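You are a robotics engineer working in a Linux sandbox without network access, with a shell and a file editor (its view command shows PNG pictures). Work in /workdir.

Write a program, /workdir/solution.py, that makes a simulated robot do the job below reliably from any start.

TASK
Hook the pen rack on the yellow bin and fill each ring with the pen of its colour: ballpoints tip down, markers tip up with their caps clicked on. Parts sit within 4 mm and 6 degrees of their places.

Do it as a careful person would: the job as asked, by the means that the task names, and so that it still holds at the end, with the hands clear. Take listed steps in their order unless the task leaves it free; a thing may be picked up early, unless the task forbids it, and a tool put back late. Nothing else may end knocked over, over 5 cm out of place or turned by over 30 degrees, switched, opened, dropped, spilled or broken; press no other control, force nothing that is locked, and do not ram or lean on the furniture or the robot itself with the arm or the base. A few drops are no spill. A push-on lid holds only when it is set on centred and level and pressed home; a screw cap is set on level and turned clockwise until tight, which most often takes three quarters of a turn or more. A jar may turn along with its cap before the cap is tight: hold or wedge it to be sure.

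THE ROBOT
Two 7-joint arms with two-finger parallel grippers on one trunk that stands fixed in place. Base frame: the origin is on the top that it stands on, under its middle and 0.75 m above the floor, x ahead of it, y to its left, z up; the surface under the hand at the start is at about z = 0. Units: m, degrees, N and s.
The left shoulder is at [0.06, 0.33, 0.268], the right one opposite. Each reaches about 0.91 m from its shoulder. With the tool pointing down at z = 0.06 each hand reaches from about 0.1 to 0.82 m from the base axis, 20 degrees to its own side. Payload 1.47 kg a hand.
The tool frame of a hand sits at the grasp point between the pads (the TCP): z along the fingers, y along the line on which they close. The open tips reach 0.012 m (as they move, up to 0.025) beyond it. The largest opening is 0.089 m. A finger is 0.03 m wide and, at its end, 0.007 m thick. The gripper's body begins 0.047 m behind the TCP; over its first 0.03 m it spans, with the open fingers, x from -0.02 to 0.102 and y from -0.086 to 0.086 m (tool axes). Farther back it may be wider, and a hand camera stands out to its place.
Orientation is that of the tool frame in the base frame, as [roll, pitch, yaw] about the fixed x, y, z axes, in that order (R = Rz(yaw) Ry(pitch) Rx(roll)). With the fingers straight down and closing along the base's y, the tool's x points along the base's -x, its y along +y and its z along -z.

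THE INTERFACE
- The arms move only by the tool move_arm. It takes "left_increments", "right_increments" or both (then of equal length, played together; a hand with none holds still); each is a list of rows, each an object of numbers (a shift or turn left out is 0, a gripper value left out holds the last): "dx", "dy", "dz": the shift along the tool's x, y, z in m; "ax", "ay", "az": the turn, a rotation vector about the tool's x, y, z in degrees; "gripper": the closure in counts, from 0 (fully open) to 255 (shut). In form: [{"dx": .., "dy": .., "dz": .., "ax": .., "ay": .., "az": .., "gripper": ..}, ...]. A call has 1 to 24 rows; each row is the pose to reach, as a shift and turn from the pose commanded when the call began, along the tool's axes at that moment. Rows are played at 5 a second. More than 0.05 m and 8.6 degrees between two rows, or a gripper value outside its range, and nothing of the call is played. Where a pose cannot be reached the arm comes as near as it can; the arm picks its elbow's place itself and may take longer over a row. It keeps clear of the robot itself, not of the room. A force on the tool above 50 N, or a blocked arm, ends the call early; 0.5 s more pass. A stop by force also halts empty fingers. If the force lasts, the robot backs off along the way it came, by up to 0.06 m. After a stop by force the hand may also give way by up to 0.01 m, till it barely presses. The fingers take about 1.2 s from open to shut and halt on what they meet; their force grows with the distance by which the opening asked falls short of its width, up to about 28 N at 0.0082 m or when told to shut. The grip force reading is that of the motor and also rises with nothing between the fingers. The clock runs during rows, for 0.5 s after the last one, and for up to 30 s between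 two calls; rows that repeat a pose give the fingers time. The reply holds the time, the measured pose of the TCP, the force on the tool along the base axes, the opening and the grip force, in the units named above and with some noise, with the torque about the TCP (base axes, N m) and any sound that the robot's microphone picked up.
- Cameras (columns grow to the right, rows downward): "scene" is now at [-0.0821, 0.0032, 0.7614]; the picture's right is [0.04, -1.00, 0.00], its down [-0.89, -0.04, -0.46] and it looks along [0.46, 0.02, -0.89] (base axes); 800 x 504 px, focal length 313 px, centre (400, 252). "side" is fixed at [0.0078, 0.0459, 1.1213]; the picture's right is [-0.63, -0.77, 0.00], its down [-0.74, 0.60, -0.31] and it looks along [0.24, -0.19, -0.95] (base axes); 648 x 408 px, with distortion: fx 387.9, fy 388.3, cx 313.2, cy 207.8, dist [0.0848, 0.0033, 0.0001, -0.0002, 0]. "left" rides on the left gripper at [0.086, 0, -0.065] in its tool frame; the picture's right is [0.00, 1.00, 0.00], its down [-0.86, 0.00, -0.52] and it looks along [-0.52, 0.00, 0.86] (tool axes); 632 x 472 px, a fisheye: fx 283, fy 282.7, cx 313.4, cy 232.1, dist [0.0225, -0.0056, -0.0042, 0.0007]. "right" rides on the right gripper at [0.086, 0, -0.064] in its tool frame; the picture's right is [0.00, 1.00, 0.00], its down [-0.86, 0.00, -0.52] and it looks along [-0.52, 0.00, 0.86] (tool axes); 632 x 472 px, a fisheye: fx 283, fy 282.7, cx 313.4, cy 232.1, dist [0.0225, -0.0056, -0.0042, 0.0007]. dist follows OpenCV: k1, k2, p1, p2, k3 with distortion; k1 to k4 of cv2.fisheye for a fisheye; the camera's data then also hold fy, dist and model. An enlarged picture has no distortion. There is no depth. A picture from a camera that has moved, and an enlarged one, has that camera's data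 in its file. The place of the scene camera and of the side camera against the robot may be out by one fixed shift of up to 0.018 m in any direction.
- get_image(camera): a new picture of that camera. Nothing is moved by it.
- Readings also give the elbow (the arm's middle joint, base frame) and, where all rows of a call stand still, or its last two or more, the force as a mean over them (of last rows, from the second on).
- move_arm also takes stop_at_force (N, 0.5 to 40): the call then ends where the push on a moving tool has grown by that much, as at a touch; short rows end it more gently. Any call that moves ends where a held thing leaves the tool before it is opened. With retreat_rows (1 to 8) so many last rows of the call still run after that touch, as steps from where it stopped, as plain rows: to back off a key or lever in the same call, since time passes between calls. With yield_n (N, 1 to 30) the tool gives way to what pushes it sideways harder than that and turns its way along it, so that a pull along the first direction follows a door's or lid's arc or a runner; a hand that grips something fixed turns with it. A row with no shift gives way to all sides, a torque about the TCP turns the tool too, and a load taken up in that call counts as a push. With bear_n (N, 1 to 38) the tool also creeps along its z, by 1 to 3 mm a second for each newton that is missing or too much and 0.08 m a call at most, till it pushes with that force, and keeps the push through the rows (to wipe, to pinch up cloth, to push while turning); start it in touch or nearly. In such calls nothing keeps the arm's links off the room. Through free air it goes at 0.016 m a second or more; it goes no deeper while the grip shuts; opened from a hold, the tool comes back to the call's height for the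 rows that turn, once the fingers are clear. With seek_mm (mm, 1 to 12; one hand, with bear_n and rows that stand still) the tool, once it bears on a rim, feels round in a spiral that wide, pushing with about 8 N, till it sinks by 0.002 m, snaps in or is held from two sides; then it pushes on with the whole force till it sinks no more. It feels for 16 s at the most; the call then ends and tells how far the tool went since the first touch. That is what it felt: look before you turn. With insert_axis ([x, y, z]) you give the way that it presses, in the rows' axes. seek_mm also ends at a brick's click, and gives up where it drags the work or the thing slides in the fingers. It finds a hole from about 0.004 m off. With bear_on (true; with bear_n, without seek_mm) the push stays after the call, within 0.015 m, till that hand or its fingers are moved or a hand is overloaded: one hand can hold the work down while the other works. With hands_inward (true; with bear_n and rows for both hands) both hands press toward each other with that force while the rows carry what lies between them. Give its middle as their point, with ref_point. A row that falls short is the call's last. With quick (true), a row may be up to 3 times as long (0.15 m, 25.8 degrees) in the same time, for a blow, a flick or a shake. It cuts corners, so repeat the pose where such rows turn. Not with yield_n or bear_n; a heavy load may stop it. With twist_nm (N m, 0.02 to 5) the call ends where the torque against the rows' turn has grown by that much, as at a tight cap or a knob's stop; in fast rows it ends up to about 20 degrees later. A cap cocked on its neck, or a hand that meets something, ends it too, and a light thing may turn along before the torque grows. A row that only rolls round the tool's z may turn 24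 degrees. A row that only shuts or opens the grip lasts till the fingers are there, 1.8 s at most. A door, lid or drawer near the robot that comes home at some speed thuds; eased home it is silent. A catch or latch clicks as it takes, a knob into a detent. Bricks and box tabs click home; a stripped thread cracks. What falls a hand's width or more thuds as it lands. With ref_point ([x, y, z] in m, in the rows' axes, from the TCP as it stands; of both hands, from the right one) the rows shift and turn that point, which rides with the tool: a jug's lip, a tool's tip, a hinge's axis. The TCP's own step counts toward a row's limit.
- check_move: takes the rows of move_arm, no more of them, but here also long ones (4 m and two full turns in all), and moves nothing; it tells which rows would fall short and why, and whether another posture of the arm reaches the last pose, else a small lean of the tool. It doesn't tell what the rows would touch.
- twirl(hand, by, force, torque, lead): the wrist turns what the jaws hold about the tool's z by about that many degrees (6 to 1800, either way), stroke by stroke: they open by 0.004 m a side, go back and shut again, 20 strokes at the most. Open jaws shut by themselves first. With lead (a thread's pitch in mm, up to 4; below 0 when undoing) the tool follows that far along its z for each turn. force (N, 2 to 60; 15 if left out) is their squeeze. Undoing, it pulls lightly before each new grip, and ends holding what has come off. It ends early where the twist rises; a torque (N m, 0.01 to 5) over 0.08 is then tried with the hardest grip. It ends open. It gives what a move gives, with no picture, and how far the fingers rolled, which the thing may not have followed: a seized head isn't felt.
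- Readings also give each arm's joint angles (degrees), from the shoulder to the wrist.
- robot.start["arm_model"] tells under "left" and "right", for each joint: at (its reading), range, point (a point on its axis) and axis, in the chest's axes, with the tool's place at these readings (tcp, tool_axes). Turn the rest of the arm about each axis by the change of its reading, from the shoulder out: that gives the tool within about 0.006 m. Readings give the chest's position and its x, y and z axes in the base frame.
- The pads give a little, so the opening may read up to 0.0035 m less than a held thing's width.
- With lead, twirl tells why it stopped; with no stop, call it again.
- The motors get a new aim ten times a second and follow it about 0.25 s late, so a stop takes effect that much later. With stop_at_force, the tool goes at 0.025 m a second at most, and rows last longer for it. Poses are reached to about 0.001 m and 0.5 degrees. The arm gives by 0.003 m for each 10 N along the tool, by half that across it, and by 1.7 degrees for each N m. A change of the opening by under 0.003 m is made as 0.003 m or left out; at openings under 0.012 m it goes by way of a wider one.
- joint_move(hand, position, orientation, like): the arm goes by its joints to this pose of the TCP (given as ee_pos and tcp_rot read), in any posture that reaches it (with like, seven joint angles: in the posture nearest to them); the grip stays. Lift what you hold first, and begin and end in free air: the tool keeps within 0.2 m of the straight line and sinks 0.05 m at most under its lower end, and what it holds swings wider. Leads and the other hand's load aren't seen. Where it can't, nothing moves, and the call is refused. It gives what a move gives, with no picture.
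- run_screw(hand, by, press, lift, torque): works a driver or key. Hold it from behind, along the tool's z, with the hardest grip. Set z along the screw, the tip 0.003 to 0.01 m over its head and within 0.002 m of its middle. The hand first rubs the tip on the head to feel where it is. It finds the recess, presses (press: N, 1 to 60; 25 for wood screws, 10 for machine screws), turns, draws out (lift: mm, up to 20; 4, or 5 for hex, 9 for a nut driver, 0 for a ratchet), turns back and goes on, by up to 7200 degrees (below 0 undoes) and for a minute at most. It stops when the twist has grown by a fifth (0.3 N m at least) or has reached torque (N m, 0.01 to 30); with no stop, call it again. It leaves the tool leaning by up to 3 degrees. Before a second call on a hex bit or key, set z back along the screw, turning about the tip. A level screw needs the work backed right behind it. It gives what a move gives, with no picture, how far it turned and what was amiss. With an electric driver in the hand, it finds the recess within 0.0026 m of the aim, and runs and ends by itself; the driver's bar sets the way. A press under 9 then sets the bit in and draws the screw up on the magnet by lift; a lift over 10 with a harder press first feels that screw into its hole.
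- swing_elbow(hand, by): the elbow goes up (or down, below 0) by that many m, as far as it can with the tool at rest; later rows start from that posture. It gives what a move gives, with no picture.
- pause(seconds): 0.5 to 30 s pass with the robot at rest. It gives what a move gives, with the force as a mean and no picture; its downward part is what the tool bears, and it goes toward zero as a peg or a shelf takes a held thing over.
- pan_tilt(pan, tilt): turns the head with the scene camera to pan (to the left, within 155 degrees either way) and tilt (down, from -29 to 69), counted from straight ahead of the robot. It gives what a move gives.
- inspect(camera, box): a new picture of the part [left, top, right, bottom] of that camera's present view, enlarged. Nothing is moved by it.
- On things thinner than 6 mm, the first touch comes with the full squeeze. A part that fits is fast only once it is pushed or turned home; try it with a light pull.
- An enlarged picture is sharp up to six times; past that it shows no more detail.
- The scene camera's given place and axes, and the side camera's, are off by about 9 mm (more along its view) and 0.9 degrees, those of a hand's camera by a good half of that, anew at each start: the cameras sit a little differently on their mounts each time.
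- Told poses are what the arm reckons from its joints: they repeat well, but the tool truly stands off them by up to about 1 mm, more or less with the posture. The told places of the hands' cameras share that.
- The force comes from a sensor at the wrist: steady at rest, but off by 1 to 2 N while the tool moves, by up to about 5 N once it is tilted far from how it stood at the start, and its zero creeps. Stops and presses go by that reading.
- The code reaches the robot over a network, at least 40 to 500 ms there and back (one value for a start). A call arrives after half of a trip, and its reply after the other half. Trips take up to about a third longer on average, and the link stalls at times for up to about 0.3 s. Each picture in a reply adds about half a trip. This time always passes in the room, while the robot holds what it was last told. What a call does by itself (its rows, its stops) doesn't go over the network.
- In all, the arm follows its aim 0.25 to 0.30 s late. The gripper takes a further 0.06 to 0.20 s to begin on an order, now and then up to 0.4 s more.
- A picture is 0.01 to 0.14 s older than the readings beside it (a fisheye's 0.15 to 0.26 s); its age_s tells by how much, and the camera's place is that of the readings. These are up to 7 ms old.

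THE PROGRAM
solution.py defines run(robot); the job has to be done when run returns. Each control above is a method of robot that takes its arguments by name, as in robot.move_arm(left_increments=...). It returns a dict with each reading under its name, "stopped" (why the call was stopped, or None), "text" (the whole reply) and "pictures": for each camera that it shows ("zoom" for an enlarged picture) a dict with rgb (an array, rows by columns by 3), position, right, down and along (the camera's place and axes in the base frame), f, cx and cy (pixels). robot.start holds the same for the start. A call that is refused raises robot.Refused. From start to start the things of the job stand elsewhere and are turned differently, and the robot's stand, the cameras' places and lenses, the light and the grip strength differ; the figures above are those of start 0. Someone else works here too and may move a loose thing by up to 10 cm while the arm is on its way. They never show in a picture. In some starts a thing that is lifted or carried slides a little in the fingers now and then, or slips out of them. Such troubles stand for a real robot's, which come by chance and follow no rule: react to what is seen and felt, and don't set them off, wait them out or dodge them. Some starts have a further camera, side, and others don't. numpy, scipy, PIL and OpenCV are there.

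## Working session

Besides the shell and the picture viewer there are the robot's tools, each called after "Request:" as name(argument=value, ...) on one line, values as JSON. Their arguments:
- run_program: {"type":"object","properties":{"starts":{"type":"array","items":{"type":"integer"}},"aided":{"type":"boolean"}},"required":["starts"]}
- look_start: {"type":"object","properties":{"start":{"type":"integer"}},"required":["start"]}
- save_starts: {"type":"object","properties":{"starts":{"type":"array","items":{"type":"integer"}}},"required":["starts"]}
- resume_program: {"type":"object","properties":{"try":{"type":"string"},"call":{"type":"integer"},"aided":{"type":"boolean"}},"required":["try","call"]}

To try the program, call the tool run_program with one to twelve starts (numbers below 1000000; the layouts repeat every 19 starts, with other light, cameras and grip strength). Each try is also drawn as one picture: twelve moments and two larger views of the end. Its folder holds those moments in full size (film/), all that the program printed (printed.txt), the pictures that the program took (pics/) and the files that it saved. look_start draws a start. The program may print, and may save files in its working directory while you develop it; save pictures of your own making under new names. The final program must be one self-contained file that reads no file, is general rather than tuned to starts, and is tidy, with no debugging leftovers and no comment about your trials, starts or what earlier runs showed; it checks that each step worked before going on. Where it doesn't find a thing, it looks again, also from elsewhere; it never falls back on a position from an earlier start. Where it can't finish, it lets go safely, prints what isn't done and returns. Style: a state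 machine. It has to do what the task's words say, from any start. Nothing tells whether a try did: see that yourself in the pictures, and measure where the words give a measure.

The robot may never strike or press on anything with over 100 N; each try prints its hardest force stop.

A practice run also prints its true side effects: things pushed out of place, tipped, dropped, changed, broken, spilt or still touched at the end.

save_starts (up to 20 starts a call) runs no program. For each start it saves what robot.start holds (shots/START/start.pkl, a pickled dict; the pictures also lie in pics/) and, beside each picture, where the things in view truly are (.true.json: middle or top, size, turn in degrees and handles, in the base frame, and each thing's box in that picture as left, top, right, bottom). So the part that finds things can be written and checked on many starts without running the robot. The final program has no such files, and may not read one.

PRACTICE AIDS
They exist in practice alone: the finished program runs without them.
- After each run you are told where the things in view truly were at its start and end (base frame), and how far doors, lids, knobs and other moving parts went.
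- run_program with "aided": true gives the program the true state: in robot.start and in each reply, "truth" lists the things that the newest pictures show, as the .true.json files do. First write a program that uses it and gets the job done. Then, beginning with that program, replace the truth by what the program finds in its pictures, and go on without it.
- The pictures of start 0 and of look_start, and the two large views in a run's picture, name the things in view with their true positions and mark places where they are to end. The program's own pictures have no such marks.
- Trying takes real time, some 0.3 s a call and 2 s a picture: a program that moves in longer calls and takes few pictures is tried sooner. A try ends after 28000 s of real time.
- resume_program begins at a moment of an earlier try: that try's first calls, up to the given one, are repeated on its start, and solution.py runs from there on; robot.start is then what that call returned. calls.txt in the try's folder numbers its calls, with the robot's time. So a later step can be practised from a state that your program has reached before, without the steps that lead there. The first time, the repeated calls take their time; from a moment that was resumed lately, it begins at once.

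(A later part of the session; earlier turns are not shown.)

```bash
cd /workdir; ls; wc -l src/*.py; cat src/a_head.py src/b_arm.py
```

```text
dev
exp
pics
runs
shots
solution.py
src
start0
   95 src/a_head.py
  117 src/b_arm.py
  276 src/c_body.py
  124 src/d_fit.py
   45 src/e_eyes.py
  240 src/f_things.py
   95 src/g_table.py
  120 src/h_moves.py
  641 src/i_job.py
 1753 total
"""Hook the pen rack on the yellow bin, stand each pen in the ring of its colour and cap the open markers."""
import copy
import itertools
import math
import time
from collections import Counter, namedtuple

import cv2
import numpy as np
from scipy.ndimage import gaussian_filter, gaussian_filter1d
from scipy.sparse.csgraph import dijkstra
from scipy.spatial import cKDTree
from scipy.spatial.transform import Rotation

HANDS = ("left", "right")
UP = np.array([0.0, 0.0, 1.0])


class Trouble(Exception):
    """A step did not work; the state machine decides how to go on."""


class Refusal(Trouble):
    """The robot refused a call, and nothing moved."""


# ---------------------------------------------------------------- geometry

def unit(vector):
    return np.asarray(vector, float) / np.linalg.norm(vector)


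def heading(degrees):
    return np.array([math.cos(math.radians(degrees)), math.sin(math.radians(degrees)), 0.0])


def bearing(vector):
    return math.degrees(math.atan2(vector[1], vector[0]))


def wrap(degrees):
    return (degrees + 180) % 360 - 180


def turn(axis, degrees):
    return Rotation.from_euler(axis, degrees, degrees=True).as_matrix()


def roll_pitch_yaw(matrix):
    yaw = bearing(matrix[:3, 0])
    rest = turn("z", -yaw) @ matrix[:3, :3]
    return [math.degrees(math.atan2(-rest[1, 2], rest[1, 1])), math.degrees(math.atan2(-rest[2, 0], rest[0, 0])), yaw]


def pose(position, rotation=np.eye(3)):
    matrix = np.eye(4)
    matrix[:3, :3], matrix[:3, 3] = rotation, position
    return matrix


def level_pose(x, y, z, yaw):
    return pose([x, y, z], turn("z", yaw))


def shifted(matrix, shift):
    return pose(matrix[:3, 3] + shift, matrix[:3, :3])


def carry(matrix, points):
    """Points given in the frame `matrix`, in the frame around it."""
    return np.asarray(points) @ matrix[:3, :3].T + matrix[:3, 3]


def carry_balls(matrix, balls):
    return np.c_[carry(matrix, balls[:, :3]), balls[:, 3]]


def inverse(matrix):
    return pose(-matrix[:3, :3].T @ matrix[:3, 3], matrix[:3, :3].T)


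def gap(one, other):
    """Distance and angle between two poses."""
    angle = Rotation.from_matrix(one[:3, :3].T @ other[:3, :3]).magnitude()
    return np.linalg.norm(one[:3, 3] - other[:3, 3]), math.degrees(angle)


def fingers_down(yaw, lean=0.0):
    """Tool axes with the camera side toward `yaw` and the wrist leant that way by `lean`."""
    return turn("z", yaw) @ turn("y", lean) @ np.diag([1.0, -1.0, -1.0])


def standing(point, azimuth):
    """A frame on the point with its x axis up and its z axis toward the azimuth."""
    return pose(point, turn("z", azimuth + 180) @ turn("y", -90))


# ---------------------------------------------------------------- the arms' shape and kinematics

def row_of_balls(start, end, radius, count):
    return [(*point, radius) for point in np.linspace(start, end, count)]


# Balls (x, y, z, radius) that fill each link of the right arm, from its shoulder, with all joints at zero.
# The left arm is its mirror image.
LINK_BALLS = {
    0: row_of_balls((0, 0, -0.25), (0, 0, -0.1), 0.068, 5),
    1: [(0, 0, -0.05, 0.052), (0, 0, 0, 0.052), (0, 0.04, 0, 0.052)],
    2: [(0, 0.092, 0, 0.054), (0, 0.1, 0.06, 0.048), (0, 0.07, 0.12, 0.05), (0, 0, 0.14, 0.052), (0, 0, 0.19, 0.048)],
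    3: [(0.01, 0, 0.24, 0.048), (0.0525, 0, 0.293, 0.05), (0.0525, -0.04, 0.293, 0.048)],
    4: [(0.0525, -0.08, 0.293, 0.048), (0.015, -0.085, 0.335, 0.042), (-0.02, -0.05, 0.38, 0.044), (-0.025, 0, 0.42, 0.046)],
    5: [(-0.025, 0, 0.47, 0.044), (-0.025, 0.015, 0.52, 0.044), (-0.025, 0.045, 0.575, 0.04), (-0.025, 0.05, 0.6355, 0.046)],
    6: [(-0.025, -0.01, 0.6355, 0.046), (-0.065, -0.005, 0.6355, 0.044), (-0.101, 0, 0.635, 0.046), (-0.101, 0, 0.69, 0.046)],
}
# The gripper's body, its camera and its plug, in tool axes.
PALM_BALLS = ([(0, 0, -0.16, 0.046), (0.093, 0, -0.082, 0.021), (0.07, 0, -0.101, 0.011), (0.05, 0, -0.114, 0.011), (0.003, 0, -0.068, 0.024)]
              + [(x, side * y, z, radius) for side in (-1, 1) for x, y, z, radius in
                 ((0.003, 0.028, -0.068, 0.024), (-0.008, 0.039, -0.058, 0.012), (0.014, 0.039, -0.058, 0.012), (0, 0.02, -0.095, 0.031),
                  (0, 0.011, -0.125, 0.037), (-0.043, 0.008, -0.095, 0.016), (-0.043, 0.008, -0.11, 0.016))])
# The mast that carries the head, in the base frame.
MAST_BALLS = np.array(row_of_balls((0, 0, 0.04), (-0.125, 0, 0.7), 0.025, 17) + row_of_balls((-0.07, 0, 0.08), (0.06, 0, 0.08), 0.028, 4)
                      + [(0, 0, 0.02, 0.045), (-0.1, 0, 0.77, 0.07)])
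FULL_OPENING = 0.0888
CAMERA_MOUNT = pose([0.0864, 0.0, -0.0645], turn("y", -31.12) @ turn("z", 90))


def fingertip_reach(opening):
    """How far the tips stand beyond the TCP: the fingers swing on links."""
    return math.sqrt(0.055 ** 2 - (opening / 2 - 0.009) ** 2) - 0.030


def gripper_balls(opening):
    tip, half = fingertip_reach(opening), opening / 2
    balls = list(PALM_BALLS)
    for side in (-1, 1):
        balls += [(x, side * (half + 0.0035), tip - 0.004, 0.004) for x in (-0.011, 0, 0.011)]
        balls += [(x, side * (half + 0.007), tip - back, 0.008) for x in (-0.008, 0.008) for back in (0.017, 0.033)]
        balls += [(0, side * (half + 0.014), tip - 0.05, 0.014), (0, side * (half + 0.037), tip - 0.067, 0.013)]
    return np.array(balls)


class Chain:
    """One arm's kinematics, for many postures (rows of seven radians) at once."""

    def __init__(self, model, chest):
        self.axes = np.array([unit(axis) for axis in model["axis"]])
        self.points = np.array(model["point"]) + chest
        self.known_at = np.radians(model["at"])
        self.low, self.high = (np.radians(model["range"]) + np.radians([6, -6])).T
        self.tool_then = pose(np.array(model["tcp"]) + chest, Rotation.from_matrix(np.array(model["tool_axes"]).T).as_matrix())
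        self.shoulder = self.points[1]
        self.skew = np.array([np.cross(np.eye(3), axis) for axis in self.axes])
        upright = self.links(np.zeros((1, 7)))[0]
        self.ball_link = np.array([link for link, balls in LINK_BALLS.items() for _ in balls])
        balls = np.array([ball for balls in LINK_BALLS.values() for ball in balls]) * [1, np.sign(self.axes[0, 2]), 1, 1]
        self.ball_radii = balls[:, 3]
        self.ball_points = np.array([carry(inverse(upright[link]), self.shoulder + ball[:3]) for link, ball in zip(self.ball_link, balls)])

    def links(self, postures):
        """How each link has moved since the model's posture: an array of postures x 8 x 4 x 4."""
        angles = (postures - self.known_at)[:, :, None, None]
        spins = np.eye(3) + np.sin(angles) * self.skew + (1 - np.cos(angles)) * (self.skew @ self.skew)
        moves = np.tile(np.eye(4), (len(postures), 8, 1, 1))
        moves[:, 1:, :3, :3] = spins
        moves[:, 1:, :3, 3] = self.points - np.einsum("njab,jb->nja", spins, self.points)
        for link in range(2, 8):
            moves[:, link] = moves[:, link - 1] @ moves[:, link]
        return moves

    def tool(self, postures):
        return self.links(postures)[:, 7] @ self.tool_then

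    def balls(self, postures, tool_balls):
        """Middles (postures x balls x 3) and radii of the arm's balls, followed by those that ride on the tool."""
        moves = self.links(postures)
        own, tools = moves[:, self.ball_link], moves[:, 7] @ self.tool_then
        arm = np.einsum("nsab,sb->nsa", own[:, :, :3, :3], self.ball_points) + own[:, :, :3, 3]
        hand = np.einsum("nab,sb->nsa", tools[:, :3, :3], tool_balls[:, :3]) + tools[:, None, :3, 3]
        return np.concatenate([arm, hand], axis=1), np.r_[self.ball_radii, tool_balls[:, 3]]

    def slopes(self, moves):
        """The tool's shift and (scaled) turn for each joint's turn: postures x 7 x 6."""
        axes = np.einsum("njab,jb->nja", moves[:, :7, :3, :3], self.axes)
        points = np.einsum("njab,jb->nja", moves[:, :7, :3, :3], self.points) + moves[:, :7, :3, 3]
        tcp = (moves[:, 7] @ self.tool_then)[:, None, :3, 3]
        return np.concatenate([np.cross(axes, tcp - points), 0.25 * axes], axis=2)

    def awkwardness(self, postures):
        """Zero for an easy posture; grows toward a joint's limit or a singular posture."""
        to_limit = np.minimum(postures - self.low, self.high - postures)
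        weakest = np.linalg.svd(self.slopes(self.links(postures)), compute_uv=False)[:, -1]
        return (np.maximum(0, 1 - to_limit / 0.35) ** 2).sum(axis=1) + 3 * np.maximum(0, 1 - weakest / 0.07) ** 2

    def solve(self, targets, seeds, rounds=40):
        """Postures near the seeds that put the tool at the targets, and which of them do."""
        postures = np.clip(seeds, self.low, self.high)
        targets = np.broadcast_to(targets, (len(postures), 4, 4))
        solved = np.zeros(len(postures), bool)
        for _ in range(rounds):
            open_rows = np.flatnonzero(~solved)
            if not len(open_rows):
                break
            moves = self.links(postures[open_rows])
            tools, wanted = moves[:, 7] @ self.tool_then, targets[open_rows]
            twist = Rotation.from_matrix(wanted[:, :3, :3] @ tools[:, :3, :3].transpose(0, 2, 1)).as_rotvec()
            miss = np.c_[wanted[:, :3, 3] - tools[:, :3, 3], 0.25 * twist]
            solved[open_rows] = np.linalg.norm(miss, axis=1) < 5e-4
            slopes = self.slopes(moves)
            step = (slopes @ np.linalg.solve(slopes.transpose(0, 2, 1) @ slopes + 4e-4 * np.eye(6), miss[:, :, None]))[:, :, 0]
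            step /= np.maximum(1, np.abs(step).max(axis=1, keepdims=True) / 0.5)
            postures[open_rows] = np.clip(postures[open_rows] + step, self.low, self.high)
        return postures, solved
```

```bash
cd /workdir; cat src/b_arm.py | head -5; echo ......; cat src/c_body.py
```

```text
# ---------------------------------------------------------------- the arms' shape and kinematics

def row_of_balls(start, end, radius, count):
......


# ---------------------------------------------------------------- moving the robot

def grip_counts(opening):
    return int(round(np.clip(255 * (1 - opening / FULL_OPENING), 0, 255)))


class Body:
    """The robot's controls, and its latest readings."""

    def __init__(self, robot):
        self.robot = robot
        self.reading = robot.start
        chest = np.array(robot.start["chest position"])
        self.chains = {hand: Chain(robot.start["arm_model"][hand], chest) for hand in HANDS}
        self.aims = {hand: self.pose(hand) for hand in HANDS}
        self.views = dict(robot.start["pictures"])

    def act(self, control, **arguments):
        try:
            reply = getattr(self.robot, control)(**arguments)
        except self.robot.Refused as refusal:
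            raise Refusal(f"{control} was refused: {refusal}") from None
        if "left_ee_pos" in reply:
            self.reading = reply
        self.views.update(reply.get("pictures") or {})
        return reply

    def pose(self, hand):
        return pose(self.reading[f"{hand}_ee_pos"], turn("xyz", self.reading[f"{hand}_tcp_rot"]))

    def posture(self, hand):
        return np.radians(self.reading[f"{hand}_joint angles"])

    def opening(self, hand):
        return self.reading[f"{hand}_gripper_width"]

    def force(self, hand):
        return np.array(self.reading.get(f"{hand}_mean force", self.reading[f"{hand}_contact_force"]))

    def moment(self, hand):
        return np.array(self.reading[f"{hand}_moment"])

    def play(self, hand, rows, **options):
        return self.act("move_arm", **{f"{hand}_increments": rows}, **options)

    def glide(self, hand, target, stride=0.03, opening=None, rest=0, **options):
        """Move the tool in a straight line; `rest` rows at the end let it settle."""
        change = inverse(self.aims[hand]) @ target
        shift, twist = change[:3, 3], Rotation.from_matrix(change[:3, :3]).as_rotvec(degrees=True)
        count = min(24 - rest, max(1, math.ceil(np.linalg.norm(shift) / stride), math.ceil(np.linalg.norm(twist) / 7.5)))
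        grip = {} if opening is None else {"gripper": grip_counts(opening)}
        rows = [dict(zip(("dx", "dy", "dz", "ax", "ay", "az"), (np.r_[shift, twist] * min(row / count, 1)).tolist()), **grip)
                for row in range(1, count + rest + 1)]
        reply = self.play(hand, rows, **options)
        distance, angle = gap(self.pose(hand), target)
        self.aims[hand] = target
        if reply["stopped"]:
            self.aims[hand] = shifted(target, self.pose(hand)[:3, 3] - target[:3, 3])
        elif "stop_at_force" not in options and (angle > 2.5 or distance > 0.004):
            self.aims[hand] = self.pose(hand)
        return reply

    def go(self, hand, target, **options):
        """A glide that has to arrive."""
        self.glide(hand, target, **options)
        distance, angle = gap(self.pose(hand), target)
        if distance > 0.004 or angle > 2.5:
            raise Trouble(f"the {hand} hand stopped {distance * 1000:.0f} mm and {angle:.0f} degrees short")

    def rise(self, hand, height, **options):
        self.glide(hand, shifted(self.aims[hand], UP * height), **options)

    def set_opening(self, hand, opening):
        self.play(hand, [{"gripper": grip_counts(opening)}] * 2)
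        return self.opening(hand)

    def swing(self, hand, posture):
        """Go by the joints to a nearby posture."""
        target = self.chains[hand].tool(posture[None])[0]
        self.act("joint_move", hand=hand, position=target[:3, 3].tolist(), orientation=roll_pitch_yaw(target), like=np.degrees(posture).tolist())
        self.aims[hand] = target
        if gap(self.pose(hand), target)[0] > 0.02:
            self.aims[hand] = self.pose(hand)
            raise Trouble(f"the {hand} arm was stopped on its way")


# ---------------------------------------------------------------- planning round the things in the room

Box = namedtuple("Box", "frame half rounding")
Plan = namedtuple("Plan", "cost hand choice posture")
NO_BALLS = np.zeros((0, 4))
CLUTTER_HEIGHT = 0.06
UNSEEN_HEIGHT = 0.27
TALL_MARGIN = 0.02
TRAVEL_MARGIN = 0.012
DETOUR_COST = 0.3


def solids_of(thing, place):
    return [Box(place @ pose(np.add(low, high) / 2), np.subtract(high, low) / 2, thing.rounding) for low, high in thing.boxes]


def distance_to_box(points, solid):
    beyond = np.abs((points - solid.frame[:3, 3]) @ solid.frame[:3, :3]) - solid.half
    return np.linalg.norm(np.maximum(beyond, 0), axis=-1) + np.minimum(beyond.max(axis=-1), 0) - solid.rounding


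def least_gap(middles, radii, others, other_radii):
    squares = (middles ** 2).sum(-1)[..., :, None] + (others ** 2).sum(-1)[..., None, :] - 2 * middles @ np.swapaxes(others, -1, -2)
    return (np.sqrt(np.maximum(squares, 0)) - radii[:, None] - other_radii).min(axis=(-1, -2))


class Planner:
    """Finds postures and paths that keep clear of the table, the known things and the robot itself."""

    def __init__(self, body):
        self.body = body
        self.solids = []
        self.seen_around = None
        self.tall = None
        self.load = NO_BALLS
        self.parked = {}
        self.random = np.random.default_rng(0)

    def carried(self, hand):
        return np.vstack([gripper_balls(self.body.opening(hand)), self.load])

    def avoid(self, points):
        """Keep clear of these points on tall things, of what is under them and of what may be a little above them."""
        if len(points):
            self.tall = cKDTree(np.vstack([points + UP * height for height in np.arange(-0.09, 0.1, 0.03)]))

    def room_clearance(self, middles, radii):
        clear = np.where(middles[..., 2] < radii - 0.0005, 0, 1.0)
        for solid in self.solids:
            clear = np.minimum(clear, distance_to_box(middles, solid))
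        if self.tall is not None:
            clear = np.minimum(clear, self.tall.query(middles, distance_upper_bound=0.16)[0] - TALL_MARGIN)
        return clear - radii

    def room_for(self, paths, tool_balls):
        """The least room that each path (a list of the tool's poses) leaves to balls that ride on the tool."""
        paths = np.asarray(paths)
        middles = np.einsum("kmab,sb->kmsa", paths[..., :3, :3], tool_balls[:, :3]) + paths[:, :, None, :3, 3]
        return self.room_clearance(middles, tool_balls[:, 3]).min(axis=(1, 2))

    def clutter_height(self, middles):
        """How high unlisted things may reach: low where the table has been looked over, high elsewhere."""
        if self.seen_around is None:
            return UNSEEN_HEIGHT
        distance = np.linalg.norm(middles[..., :2] - self.seen_around[:2], axis=-1)
        return np.interp(distance, (0.5, 0.65), (CLUTTER_HEIGHT, UNSEEN_HEIGHT))

    def clearance(self, hand, postures, tool_balls, planning=False):
        """The least room left to the tool by the things, to the arm by the things, and to both by the robot.
        In planning, the other arm counts as parked and the tool may go down among the clutter."""
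        chain, other = self.body.chains[hand], HANDS[hand == "left"]
        middles, radii = chain.balls(postures, tool_balls)
        link = np.r_[chain.ball_link, np.full(len(tool_balls), 7)]
        room = self.room_clearance(middles, radii)
        over_clutter = np.minimum(room, middles[..., 2] - radii - self.clutter_height(middles))
        tool = (room if planning else over_clutter)[:, link == 7].min(axis=1)
        arm = over_clutter[:, (link >= 3) & (link < 7)].min(axis=1)
        other_posture = self.parked[other][0].posture if planning and other in self.parked else self.body.posture(other)
        others, other_radii = self.body.chains[other].balls(other_posture[None], np.array(PALM_BALLS + [(0, 0, -0.01, 0.06)]))
        fixed = np.vstack([np.c_[others[0], other_radii], MAST_BALLS])
        own = least_gap(middles[:, link > 1], radii[link > 1], fixed[:, :3], fixed[:, 3])
        for inner, outer in ((link <= 1, link >= 4), (link == 2, link >= 5), (link == 3, link >= 6), (link == 4, link == 7)):
            own = np.minimum(own, least_gap(middles[:, inner], radii[inner], middles[:, outer], radii[outer]))
        return tool, arm, own

    def seeds(self, hand, count):
        chain = self.body.chains[hand]
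        seeds = self.random.uniform(chain.low, chain.high, (count, 7))
        seeds[:, 1], seeds[:, 3] = self.random.uniform(-0.7, 1.2, count), self.random.uniform(1.0, 2.8, count)
        seeds[:, [0, 2, 4]] *= 0.7
        return seeds

    def plans(self, hand, choices, tool_balls, tries=24):
        """Postures to begin the choices in, the easiest first. A choice is a list of poses that the tool glides
        through; the first is in free air. Choices that can't be done are left out."""
        chain, now = self.body.chains[hand], self.body.posture(hand)
        choices = np.asarray(choices)
        which = np.repeat(np.flatnonzero(self.room_for(choices, tool_balls) > 0), tries)
        postures = self.seeds(hand, len(which))
        postures[::tries] = now
        first, cost = None, np.zeros(len(which))
        for step in range(choices.shape[1]):
            if not len(which):
                return []
            before = postures
            postures, good = chain.solve(choices[which, step], before)
            first = postures if step == 0 else first
            good &= (step == 0) | (np.abs(postures - before).max(axis=1) < 0.9)
            which, postures, first, cost = which[good], postures[good], first[good], cost[good]
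            tool, arm, own = self.clearance(hand, postures, tool_balls, planning=True)
            cost = cost + (chain.awkwardness(postures) + 2 * np.maximum(0, 1 - own / 0.05) ** 2 + np.maximum(0, 1 - arm / 0.08) ** 2
                           + 0.3 * np.maximum(0, 1 - tool / 0.02) ** 2 + 2 * np.maximum(0, 1 - tool / 0.003) ** 2) * 3 / choices.shape[1]
            good = (arm > 0.012) & (own > 0.015)
            which, postures, first, cost = which[good], postures[good], first[good], cost[good]
        elbows = np.einsum("nab,b->na", chain.links(first)[:, 3], np.r_[chain.points[3], 1])
        cost = cost + 0.06 * np.abs(first - now).sum(axis=1) + 2 * (0.57 - elbows[:, 2])
        best = {}
        for index in np.argsort(cost):
            best.setdefault((which[index], *(first[index, [0, 4]] > 0)), Plan(cost[index], hand, int(which[index]), first[index]))
        return list(best.values())

    def is_clear(self, hand, start, end):
        """Whether the straight way between two postures is free. Where an end is tight, the way may be as tight near it."""
        share = np.linspace(0, 1, max(4, int(np.abs(end - start).max() / 0.04)))
        tool, arm, own = self.clearance(hand, start + share[:, None] * (end - start), self.carried(hand))
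        for room, wanted in ((tool, TRAVEL_MARGIN), (arm, 0.025), (own, 0.015)):
            allowed = np.minimum(wanted, np.minimum(room[0] + 0.15 * share, room[-1] + 0.15 * (1 - share)) - 0.003)
            if (room < allowed).any():
                return False
        return True

    def way(self, hand, goal):
        """Postures that lead to the goal, if any do: the shortest free chain among random ones between here and there."""
        chain, start = self.body.chains[hand], self.body.posture(hand)
        if self.is_clear(hand, start, goal):
            return [goal]
        shares = self.random.uniform(-0.3, 1.3, (1500, 1)).clip(0, 1)
        vias = (start + shares * (goal - start) + self.random.normal(0, 1, (1500, 7)) * self.random.uniform(0.1, 0.8, (1500, 1))).clip(chain.low, chain.high)
        tool, arm, own = self.clearance(hand, vias, self.carried(hand))
        vias = vias[(tool > 0.03) & (arm > 0.04) & (own > 0.025) & (chain.tool(vias)[:, 2, 3] < 0.65) & (chain.awkwardness(vias) < 1.5)]
        stops = np.vstack([start, goal, vias[:250]])
        lengths = np.linalg.norm((stops[:, None] - stops) * [1, 1, 1, 1, 0.7, 0.7, 0.3], axis=2)
        lengths, free = lengths + 0.15 * lengths ** 2 + 0.6, set()
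        for _ in range(500):
            toward = dijkstra(lengths, indices=1, return_predecessors=True)[1]
            route = [0]
            while toward[route[-1]] >= 0:
                route.append(toward[route[-1]])
            if route[-1] != 1:
                break
            for leg in zip(route, route[1:]):
                if leg not in free and not self.is_clear(hand, *stops[list(leg)]):
                    lengths[leg] = lengths[leg[::-1]] = np.inf
                    break
                free.add(leg)
            else:
                return list(stops[route[1:]])
        return []

    def follow(self, hand, end, longest=1.3):
        """Swing straight to a posture, in stretches short enough for the arm to take them on and to keep to them."""
        start = self.body.posture(hand)
        for posture in np.linspace(start, end, 1 + math.ceil(np.abs(end - start)[:6].max() / longest + 1e-6))[1:]:
            try:
                self.body.swing(hand, posture)
                trace("swing", hand, np.round(np.degrees(self.body.posture(hand) - posture)), self.body.reading["time"])
            except Refusal:
                trace("refused", np.round(np.degrees(self.body.posture(hand))), np.round(np.degrees(posture)))
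                if longest < 0.2:
                    raise
                self.follow(hand, posture, longest / 3)

    def travel(self, plans):
        """Swing an arm to the easiest of its plans to which there is a free way. Gives that plan."""
        hand = plans[0].hand
        for _ in range(4):
            start = self.body.posture(hand)
            for plan in sorted(plans[:8], key=lambda plan: plan.cost + DETOUR_COST * (not self.is_clear(hand, start, plan.posture))):
                ends = self.way(hand, plan.posture)
                if ends:
                    break
            for end in ends:
                self.follow(hand, end)
                if np.abs(self.body.posture(hand) - end).max() > 0.35:
                    break
            if np.all(np.less(gap(self.body.pose(hand), self.body.chains[hand].tool(plan.posture[None])[0]), (0.01, 3))):
                return plan
        raise Trouble(f"the {hand} arm found no way")
```

```bash
cd /workdir; cat src/d_fit.py src/e_eyes.py
```

```text
# ---------------------------------------------------------------- pictures, and fitting outlines to them

GAMMA = 2.1


class Picture:
    """A picture with its camera's pose (axes right, down, along) and the balls that may hide things in it."""

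    def __init__(self, data, frame=None, blinds=NO_BALLS):
        self.data = data
        axes = Rotation.from_matrix(np.column_stack([data["right"], data["down"], data["along"]])).as_matrix()
        self.frame = pose(data["position"], axes) if frame is None else frame
        self.eye = self.frame[:3, 3]
        self.blinds = blinds[np.linalg.norm(blinds[:, :3] - self.eye, axis=1) > blinds[:, 3] + 0.02]
        self.light = cv2.GaussianBlur((data["rgb"].astype(np.float32) / 255) ** GAMMA, (0, 0), 0.6)
        self.size = np.array(self.light.shape[1::-1])
        self.focal, self.centre = np.array([data["f"], data.get("fy", data["f"])]), np.array([data["cx"], data["cy"]])
        if data.get("model") == "fisheye":
            self.angles = np.linspace(0, 1.08, 600)
            self.radii = self.angles * np.polyval([*data["dist"][::-1], 1], self.angles ** 2)
        else:
            self.angles = np.linspace(0, 1.2, 1200)
            self.radii = np.tan(self.angles)

    def behind(self, balls):
        """The same picture, knowing that these balls hide things too."""
        picture = copy.copy(self)
        picture.blinds = np.vstack([self.blinds, balls])
        return picture

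    def project(self, points):
        local = (points - self.eye) @ self.frame[:3, :3]
        off_axis = np.hypot(local[..., 0], local[..., 1]) + 1e-9
        radii = np.interp(np.arctan2(off_axis, local[..., 2]), self.angles, self.radii, right=9.0)
        return self.centre + self.focal * local[..., :2] * (radii / off_axis)[..., None]

    def rays(self, pixels):
        flat = (pixels - self.centre) / self.focal
        radii = np.linalg.norm(flat, axis=-1, keepdims=True) + 1e-9
        angles = np.interp(radii, self.radii, self.angles)
        return np.concatenate([flat / radii * np.sin(angles), np.cos(angles)], axis=-1) @ self.frame[:3, :3].T

    def frames(self, points):
        pixels = self.project(points)
        return ((pixels > 2) & (pixels < self.size - 3)).all(axis=-1)

    def shows(self, points):
        distances = np.linalg.norm(points - self.eye, axis=-1, keepdims=True)
        toward = self.blinds[:, :3] - self.eye
        along = (points - self.eye) @ toward.T / distances
        hidden = (along > 0) & (along < distances) & ((toward ** 2).sum(axis=1) - along ** 2 < self.blinds[:, 3] ** 2)
        return self.frames(points) & ~hidden.any(axis=-1)

    def sample(self, points):
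        """Colours, in proportion to the light, at a two-dimensional array of points."""
        return cv2.remap(self.light, self.project(points).astype(np.float32), None, cv2.INTER_LINEAR, borderMode=cv2.BORDER_REPLICATE)

    def log_colours(self, points):
        return np.log(255 * self.sample(points) ** (1 / GAMMA) + 15)


def units(vectors):
    return vectors / (np.linalg.norm(vectors, axis=-1, keepdims=True) + 1e-12)


def strokes(segments, spacing):
    """Points along straight segments, each followed by the segment's direction."""
    rows = []
    for start, end in np.asarray(segments, float):
        count = max(2, round(np.linalg.norm(end - start) / spacing))
        rows += [np.r_[start + (end - start) * (step + 0.5) / count, unit(end - start)] for step in range(count)]
    return np.array(rows)


def best_step(strength, slopes, middle, spread, random):
    """The step that puts most outline points on strong edges, by a narrowing random search."""
    mean, rows = np.zeros(len(spread)), np.arange(len(strength))
    for _ in range(12):
        steps = random.multivariate_normal(mean, spread, 500)
        columns = np.clip(np.rint(steps @ slopes.T).astype(int) + strength.shape[1] // 2, 0, strength.shape[1] - 1)
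        scores = strength[rows, columns].mean(axis=1) - 0.002 * ((steps + middle) ** 2).sum(axis=1)
        elite = steps[np.argsort(-scores)[:40]]
        mean, spread = elite.mean(axis=0), 0.75 * np.atleast_2d(np.cov(elite.T)) + 0.25 * spread
    return mean


def fit(pictures, outline, frame, doubts, reach, pivot=np.eye(4), sharpness=0.0003):
    """Move `frame` so that the thing's outline lies on the pictures' edges, looking `reach` far for them.

    `outline(eye)` gives points and their directions along the edges, in the thing's frame. `doubts` tells how far off
    the three shifts and three turns (degrees) of its `pivot` may be. Gives the pose and the share of the outline found."""
    scale = np.r_[doubts[:3], np.radians(doubts[3:])]
    free, random = np.flatnonzero(scale), np.random.default_rng(0)
    moved, found = np.zeros(len(free)), 0.0
    for blur in np.geomspace(max(reach / 8, sharpness), sharpness, 5):
        strength, slopes = [], []
        for picture in pictures:
            eye = carry(inverse(frame), picture.eye)
            points, along = np.hsplit(outline(eye), 2)
            seen = picture.shows(carry(frame, points))
            points, across = points[seen], units(np.cross(along, points - eye))[seen]
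            if len(points):
                pitch = np.maximum(blur, 0.8 * np.linalg.norm(points - eye, axis=1, keepdims=True) / picture.focal[0]) / 5
                colours = picture.sample(carry(frame, points[:, None] + np.arange(-60, 61)[:, None] * (pitch * across)[:, None]))
                colours /= colours[:, 40:81].mean(axis=1, keepdims=True) + 0.01
                change = np.linalg.norm(gaussian_filter1d(colours, 3, axis=1, order=1), axis=2) * 7.5
                strength.append(gaussian_filter1d(change / (change + 0.6), 3, axis=1))
                points, across = carry(inverse(pivot), points), across @ pivot[:3, :3]
                slopes.append((np.c_[across, np.cross(points, across)] * scale)[:, free] / pitch)
        if sum(map(len, strength)) < 12:
            return frame, 0.0
        strength, slopes = np.vstack(strength), np.vstack(slopes)
        strength -= np.median(strength, axis=1, keepdims=True)
        spread = np.linalg.inv(np.eye(len(free)) + slopes.T @ slopes / len(slopes) / 25 ** 2)
        step = best_step(strength, slopes, moved, spread, random)
        moved += step
        change = np.zeros(6)
        change[free] = step * scale[free]
        frame = frame @ pivot @ pose(change[:3], Rotation.from_rotvec(change[3:]).as_matrix()) @ inverse(pivot)
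        columns = np.clip(np.rint(slopes @ step).astype(int) + 60, 0, 120)
        found = np.mean(strength[np.arange(len(columns)), columns] > 0.1)
    return frame, found


# ---------------------------------------------------------------- the cameras

# Outline of an open finger as its hand's camera sees it, in tool axes (mm).
FINGER_EDGES = np.array([[(15.8, 46.9, 10.8), (15.9, 50.4, 10.8)], [(16.1, 51.5, 9.0), (16.3, 51.3, -3.0)],
                         [(8.3, 58.3, -13.3), (8.3, 58.3, -24.3)], [(10.0, 44.4, 11.6), (-10.0, 44.4, 11.6)],
                         [(-14.5, 44.4, 8.0), (-14.5, 44.4, -20.0)], [(13.5, 60.6, -35.7), (9.6, 64.2, -35.1)]]) / 1000


class Eyes:
    """Takes pictures, and knows where the hands' cameras really sit."""

    def __init__(self, body):
        self.body = body
        self.mounts = {hand: CAMERA_MOUNT for hand in HANDS}

    def calibrate(self, hand, data):
        """Find the camera's place on the hand from where it sees the open fingers."""
        fingers = strokes(np.vstack([FINGER_EDGES, FINGER_EDGES * [1, -1, 1]]), 0.001)
        tool, found = fit([Picture(data, CAMERA_MOUNT)], lambda eye: fingers, np.eye(4), (0.004, 0.004, 0.007, 0.35, 0.35, 0.35), 0.015)
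        if found > 0.75:
            self.mounts[hand] = inverse(tool) @ CAMERA_MOUNT
        return found > 0.75

    def blinds(self):
        balls = [MAST_BALLS]
        for hand, chain in self.body.chains.items():
            middles, radii = chain.balls(self.body.posture(hand)[None], np.zeros((0, 4)))
            balls += [np.c_[middles[0], radii], carry_balls(self.body.pose(hand), gripper_balls(self.body.opening(hand)))]
        return np.vstack(balls)

    def look(self, camera, around=None):
        """A new picture; with `around`, enlarged to the part that shows these points."""
        frame = None
        if camera in HANDS:
            self.body.act("pause", seconds=0.5)
            frame = self.body.pose(camera) @ self.mounts[camera]
        if around is None:
            return Picture(self.body.act("get_image", camera=camera)["pictures"][camera], frame, self.blinds())
        whole = Picture(self.body.views[camera], frame)
        pixels = whole.project(around)
        low = np.clip(pixels.min(axis=0) - 12, 0, whole.size - 60)
        high = np.clip(pixels.max(axis=0) + 12, low + 60, whole.size)
        return Picture(self.body.act("inspect", camera=camera, box=[int(edge) for edge in (*low, *high)])["pictures"]["zoom"], frame, self.blinds())
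```

```bash
cd /workdir; cat src/f_things.py
```

```text
# ---------------------------------------------------------------- the things of the job

# Each paint's hue, and the saturations from which it begins to count and counts in full.
HUES = {"red": (2, 0.35, 0.7), "orange": (33, 0.3, 0.6), "yellow": (55, 0.6, 1.0), "green": (112, 0.15, 0.3),
        "teal": (180, 0.42, 0.65), "blue": (-140, 0.25, 0.5), "purple": (-89, 0.15, 0.35)}
PAINTS = [*HUES, "white", "black"]

# How a thing looks when it rests on the table. `rest` is its pose in a level frame on the table. `wanted` and
# `unwanted` are groups of (point in that frame, paint); the first wanted point is the one that is searched for.
Pattern = namedtuple("Pattern", "rest wanted unwanted")


def circle(middle, radius, count):
    return np.array([np.r_[middle + radius * heading(angle), heading(angle + 90)] for angle in np.arange(count) * 360 / count])


def polyline(corners, spacing):
    return strokes(list(zip(corners, corners[1:])), spacing)


class Bin:
    """Origin on the table under its middle, x toward its low front."""
    name = "bin"
    middle = np.array([0, 0, 0.055])
    half = np.array([0.119, 0.0805])
    rounding = 0
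    rims = [[(0.1198, -0.076, 0.0555), (0.1198, 0.076, 0.0555)], [(0.115, 0.0805, 0.06), (0.085, 0.0805, 0.1085), (-0.1, 0.0805, 0.1085)],
            [(-0.119, 0.076, 0.1085), (-0.119, -0.076, 0.1085)], [(-0.1, -0.0805, 0.1085), (0.085, -0.0805, 0.1085), (0.115, -0.0805, 0.06)]]
    foot = [(0.088, -0.075, 0), (0.088, 0.075, 0), (-0.102, 0.075, 0), (-0.102, -0.075, 0), (0.088, -0.075, 0)]
    boxes = [((-0.119, -0.08, 0.09), (-0.098, 0.08, 0.11)), ((-0.103, -0.076, 0), (-0.098, 0.076, 0.09)), ((0.088, -0.079, 0), (0.118, 0.079, 0.056)),
             ((-0.103, -0.075, 0), (0.105, -0.07, 0.09)), ((-0.103, 0.07, 0), (0.105, 0.075, 0.09)),
             ((-0.103, -0.081, 0.09), (0.092, -0.07, 0.11)), ((-0.103, 0.07, 0.09), (0.092, 0.081, 0.11))]

    def __init__(self):
        self.walls = [(polyline(rim, 0.003), polyline(self.foot[side:side + 2], 0.003)) for side, rim in enumerate(self.rims)]
        rim = np.vstack([rim[::7, :3] for rim, _ in self.walls])
        inside = [((0.03, 0, 0.1), "yellow")] + [(point * [0.93, 0.88, 1], "yellow") for point in rim]
        self.patterns = [Pattern(np.eye(4), [inside], [[(point * [1.1, 1.15, 1], "yellow") for point in rim]])]

    def outline(self, eye):
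        """Of each wall, the rim or the foot: whichever stands out against the table."""
        return np.vstack([foot if np.cross(foot[0, 3:], rim[len(rim) // 2, :3] - foot[0, :3]) @ (eye - foot[0, :3]) > 0 else rim
                          for rim, foot in self.walls])


class Rack:
    """Origin on its plate under the middle of its tab, x toward the ballpoints' row."""
    name = sort = "rack"
    middle = np.array([-0.0095, 0, 0])
    rounding = 0
    width = 0.0075
    height = 0.046
    depth = 0.042
    seat = pose([-0.0555, 0, 0.114])
    holes = {colour: np.array([row, (place - 1.5) * 0.035, 0.0]) for row, colours in
             ((-0.0303, "black orange purple teal"), (0.0303, "red white blue clear")) for place, colour in enumerate(colours.split())}
    boxes = [((-0.068, -0.083, -0.046), (0.049, 0.083, 0.0)), ((-0.004, -0.023, 0), (0.004, 0.023, 0.03))]
    surround = np.array(list(itertools.product((-0.055, 0.052), (-0.078, 0.078), (0,))))
    tab = np.array([(0, y, z, 0.008) for y in (-0.016, -0.005, 0.005, 0.016) for z in (0.009, 0.022)])
    balls = np.array([(x, y, -0.028, 0.02) for x in (-0.045, -0.01, 0.025) for y in (-0.058, -0.02, 0.02, 0.058)]
                     + [(x, y, -0.004, 0.015) for x in np.linspace(-0.06, 0.041, 6) for y in np.linspace(-0.075, 0.075, 8)])

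    def __init__(self):
        radii = {colour: (0.0096, 0.016) if hole[0] < 0 else (0.0065, 0.0128) for colour, hole in self.holes.items()}
        self.edges = np.vstack([circle(self.holes[colour], radius, 24) for colour in radii for radius in radii[colour]])
        self.rings = {colour: [(point, colour) for point in circle(self.holes[colour], np.mean(radii[colour]), 6)[:, :3]] for colour in radii}
        self.patterns = [self.resting(UP * height) for height in (self.height, self.seat[2, 3])]

    def resting(self, top):
        """The rings' paints have to be there, and not between the rows."""
        wanted = [[(point + top, paint) for colour in colours.split() for point, paint in self.rings[colour]]
                  for colours in ("red orange", "teal blue purple", "black white")]
        return Pattern(pose(top), wanted, [[(self.holes[colour] * [0, 1, 0] + top, colour) for colour in ("red", "teal", "orange", "blue")]])

    def outline(self, eye):
        return self.edges


class Round:
    """A pen or a cap. Origin at the end that goes down, x along it.

    `profile` lists (place, radius) along it, `stripes` (end, paint) and `clip` is a line beside it, all in mm."""

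    def __init__(self, sort, name, profile, stripes, clip=None):
        self.sort, self.name, self.profile = sort, name, np.array(profile) / 1000
        self.length, self.radius = self.profile[-1, 0], self.profile[:, 1].max()
        self.middle = np.array([self.length / 2, 0, 0])
        self.width = 2 * self.radius_at(self.length / 2)
        self.marks = np.array([0] + [end for end, _ in stripes]) / 1000
        self.stripes = [[((place, 0, 0), paint) for place in np.linspace(start + 0.004, end - 0.004, max(2, round((end - start) / 0.01)))]
                        for start, end, (_, paint) in zip(self.marks, self.marks[1:], stripes) if paint]
        self.boxes, self.rounding = [((0.003, 0, 0), (self.length - 0.003, 0, 0))], self.radius + 0.0005
        places = np.linspace(self.radius, self.length - self.radius, math.ceil(self.length / self.radius / 1.3))
        self.balls = np.array([(place, 0, 0, self.radius) for place in places])
        self.surround = np.array(list(itertools.product((-0.008, self.length + 0.008), *[(-self.radius - 0.003, self.radius + 0.003)] * 2)))
        lines = [[(*one, 0), (*other, 0)] for one, other in zip(self.profile, self.profile[1:]) if other[0] - one[0] > 0.003]
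        self.sides = strokes(lines + ([] if clip is None else [np.array(clip) / 1000]), 0.002)
        self.patterns = [self.resting(pose(UP * self.radius), 0.007)]

    def radius_at(self, place):
        return np.interp(place, *self.profile.T)

    def resting(self, rest, beyond):
        """Its stripes' paints have to be there, and to stop at both flanks and both ends."""
        wanted = [[(carry(rest, point), paint) for point, paint in stripe] for stripe in self.stripes]
        unwanted = [[(point + [0, side * (self.radius + 0.007), 0], paint) for stripe in wanted for point, paint in stripe] for side in (-1, 1)]
        unwanted.append([(carry(rest, (place, 0, 0)) + [way * steps * beyond, 0, 0], stripe[0][1]) for steps in (1, 1.5, 2)
                         for place, way, stripe in ((0, -1, wanted[0]), (self.length, 1, wanted[-1]))])
        wanted.sort(key=lambda stripe: (stripe[0][1] == "white" and self.name != "white", -len(stripe)))
        return Pattern(rest, wanted, unwanted)

    def outline(self, eye):
        distance = np.linalg.norm(eye[1:])
        toward = np.r_[0, eye[1:]] / distance
        aside = np.cross([1, 0, 0], toward)
        edges = []
        for side in (-aside, aside):
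            radii = self.sides[:, 1:2]
            points = self.sides[:, :1] * [1, 0, 0] + radii * side / np.sqrt(np.maximum(0.1, 1 - (radii / distance) ** 2))
            edges.append(np.c_[points, self.sides[:, 3:4] * [1, 0, 0] + self.sides[:, 4:5] * side])
        for mark in self.marks:
            end_on = (mark == 0 and eye[0] < 0) or (mark == self.marks[-1] and eye[0] > self.length)
            facing, angles = -toward if end_on else toward, np.linspace(-0.9, 0.9, 9)[:, None]
            points = [mark, 0, 0] + self.radius_at(mark) * (np.cos(angles) * facing + np.sin(angles) * aside)
            edges.append(np.c_[points, np.cos(angles) * aside - np.sin(angles) * facing])
        return np.vstack(edges)


def make_things():
    barrel = [(0, 7.0), (2, 7.5), (18, 7.5), (18.1, 8.5), (102, 8.5)]
    capped = barrel + [(102.1, 8.75), (136, 8.75), (144, 7.5)]
    bare = barrel + [(102.1, 6.5), (118, 6.5), (128, 3.5), (128.1, 2.4), (136, 1.2)]
    slim = [(0, 1.3), (16, 4.5), (16.1, 5.2), (50, 5.2), (50.1, 4.75), (130, 4.75), (130.1, 2.75), (139, 2.75)]
    clip = [(88, 8, 0), (124, 8, 0)]
    things = [Rack(),
              Round("marker", "black", capped, [(19, "black"), (62, "white"), (144, "black")]),
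              Round("marker", "teal", capped, [(82, "teal"), (102, "white"), (144, "teal")]),
              *[Round("marker", colour, bare, [(82, colour), (128, "white")]) for colour in ("orange", "purple")],
              *[Round("cap", f"{colour} cap", [(0, 8.75), (34, 8.75), (42, 7.5)], [(42, colour)]) for colour in ("orange", "purple")],
              Round("ballpoint", "red", slim, [(66, "red"), (88, "white"), (139, "red")], clip),
              Round("ballpoint", "white", slim, [(130, "white"), (139, "green")], clip),
              Round("ballpoint", "blue", slim, [(66, "blue"), (88, "white"), (139, "blue")], clip),
              Round("ballpoint", "clear", slim, [(16, None), (50, "black"), (139, "white")], clip)]
    for cap in things[5:7]:
        cap.patterns.insert(0, cap.resting(pose([0, 0, 0], turn("y", -90)), 0.014))
    return {thing.name: thing for thing in [Bin(), *things]}


# ---------------------------------------------------------------- finding things by their paint

CELL = 0.002
MAP_CORNER = np.array([-0.4, -1.0, 0.006])
MAP_SIZE = (700, 1000)
Sighting = namedtuple("Sighting", "worth match grain pose")


def ramp(values, low, high):
    return np.clip((values - low) / (high - low), 0, 1)


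def paints_in(colours, lighter):
    """How much of each paint there is in logarithmic colours that are so much lighter than what lies around them."""
    red, green, blue = np.moveaxis(colours, -1, 0)
    warm, leafy = red - (green + blue) / 2, (green - blue) * 0.866
    hues, saturation = np.degrees(np.arctan2(leafy, warm)), np.hypot(warm, leafy)
    shares = [ramp(saturation, weak, strong) * ramp(np.abs(wrap(hues - hue)), 17, 11) for hue, weak, strong in HUES.values()]
    return np.array(shares + [ramp(lighter, 0.03, 0.25) * ramp(saturation, 0.5, 0.3), ramp(lighter, -0.2, -0.5) * ramp(saturation, 0.5, 0.3)])


def paint_share(picture, place, marks):
    """How much of their hues a picture shows at those marks (point on a thing, paint) that are in sight."""
    points = carry(place, [point for point, paint in marks if paint in HUES])
    hues = [PAINTS.index(paint) for _, paint in marks if paint in HUES]
    shares = paints_in(picture.log_colours(points[None]), np.zeros((1, len(points))))[hues, 0, range(len(points))]
    shown = picture.shows(points)
    return shares[shown].sum() / max(3, shown.sum())


class PaintMap:
    """The paints that a picture shows, laid out on the table."""

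    def __init__(self, picture):
        self.picture, self.eye = picture, picture.eye
        points = MAP_CORNER + CELL * np.moveaxis(np.mgrid[:MAP_SIZE[0], :MAP_SIZE[1], :1][..., 0], 0, -1)
        colours = picture.log_colours(points)
        light = colours.mean(axis=2)
        around = cv2.medianBlur(((light - 2.5) * 80).clip(0, 255).astype(np.uint8), 31) / np.float32(80) + 2.5
        shown = np.kron(picture.shows(points[2::5, 2::5]), np.ones((5, 5), bool)) & picture.frames(points)
        shown[[0, -1]], shown[:, [0, -1]] = False, False
        self.paints = paints_in(colours, light - around) * shown

    def grain(self, point):
        """The length on the table that one pixel covers there."""
        return ((point - self.eye) ** 2).sum(axis=-1) / self.eye[2] / self.picture.focal[0]

    def stretch(self, heights):
        """How much farther from the camera a point at this height appears on the map."""
        return (self.eye[2] - MAP_CORNER[2]) / np.maximum(0.01, self.eye[2] - heights)

    def share(self, places, ways, group):
        """How much of a group's paints is there, for patterns at these places and ways (complex numbers)."""
        points = np.array([point for point, _ in group], np.float32)
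        seen = (places[:, None] + ways[:, None] * (points[:, 0] + 1j * points[:, 1]) - complex(*self.eye[:2])) * self.stretch(points[:, 2])
        cells = (seen + complex(*(self.eye - MAP_CORNER)[:2])) / CELL + (0.5 + 0.5j)
        rows, columns = cells.real.astype(np.int32).clip(0, MAP_SIZE[0] - 1), cells.imag.astype(np.int32).clip(0, MAP_SIZE[1] - 1)
        return self.paints[[PAINTS.index(paint) for _, paint in group], rows, columns].mean(axis=1)

    def matches(self, pattern):
        """Places, ways and matches at which the pattern fits at all."""
        first, paint = pattern.wanted[0][0]
        cells = np.argwhere(self.paints[PAINTS.index(paint)] > 0.5)
        cells = cells[np.random.default_rng(0).permutation(len(cells))[:6000]]
        firsts = (self.eye[:2] + (MAP_CORNER[:2] + cells * CELL - self.eye[:2]) / self.stretch(first[2])) @ [1, 1j]
        ways = np.tile(np.exp(1j * np.radians(np.arange(0, 360, 4))), len(cells)).astype(np.complex64)
        places = (np.repeat(firsts, 90) - ways * complex(*first[:2])).astype(np.complex64)
        promising = self.share(places, ways, pattern.wanted[0][::math.ceil(len(pattern.wanted[0]) / 5)]) > 0.45
        places, ways = places[promising], ways[promising]
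        matches = np.ones(len(places))
        for group in pattern.wanted:
            matches *= ((self.share(places, ways, group) + 0.1) / 1.1) ** (1 / len(pattern.wanted))
            places, ways, matches = (values[matches > 0.4] for values in (places, ways, matches))
        return places, ways, matches - np.max([self.share(places, ways, group) for group in pattern.unwanted], axis=0)

    def search(self, thing):
        """Where the thing may rest: the best few matches of its patterns, each worth less if seen from afar."""
        sightings = []
        for pattern in thing.patterns:
            places, ways, matches = self.matches(pattern)
            middles = places + ways * complex(*carry(pattern.rest, thing.middle)[:2])
            for _ in range(3):
                if matches.max(initial=0) < 0.35:
                    break
                best = matches.argmax()
                found = level_pose(places[best].real, places[best].imag, 0, np.angle(ways[best], deg=True)) @ pattern.rest
                grain = self.grain(carry(found, thing.middle))
                sightings.append(Sighting(matches[best] * (1.1 - min(0.9, 80 * grain)), matches[best], grain, found))
                matches[np.abs(middles - middles[best]) < 0.04] = 0
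        return sorted(sightings, key=lambda sighting: -sighting.worth)
```

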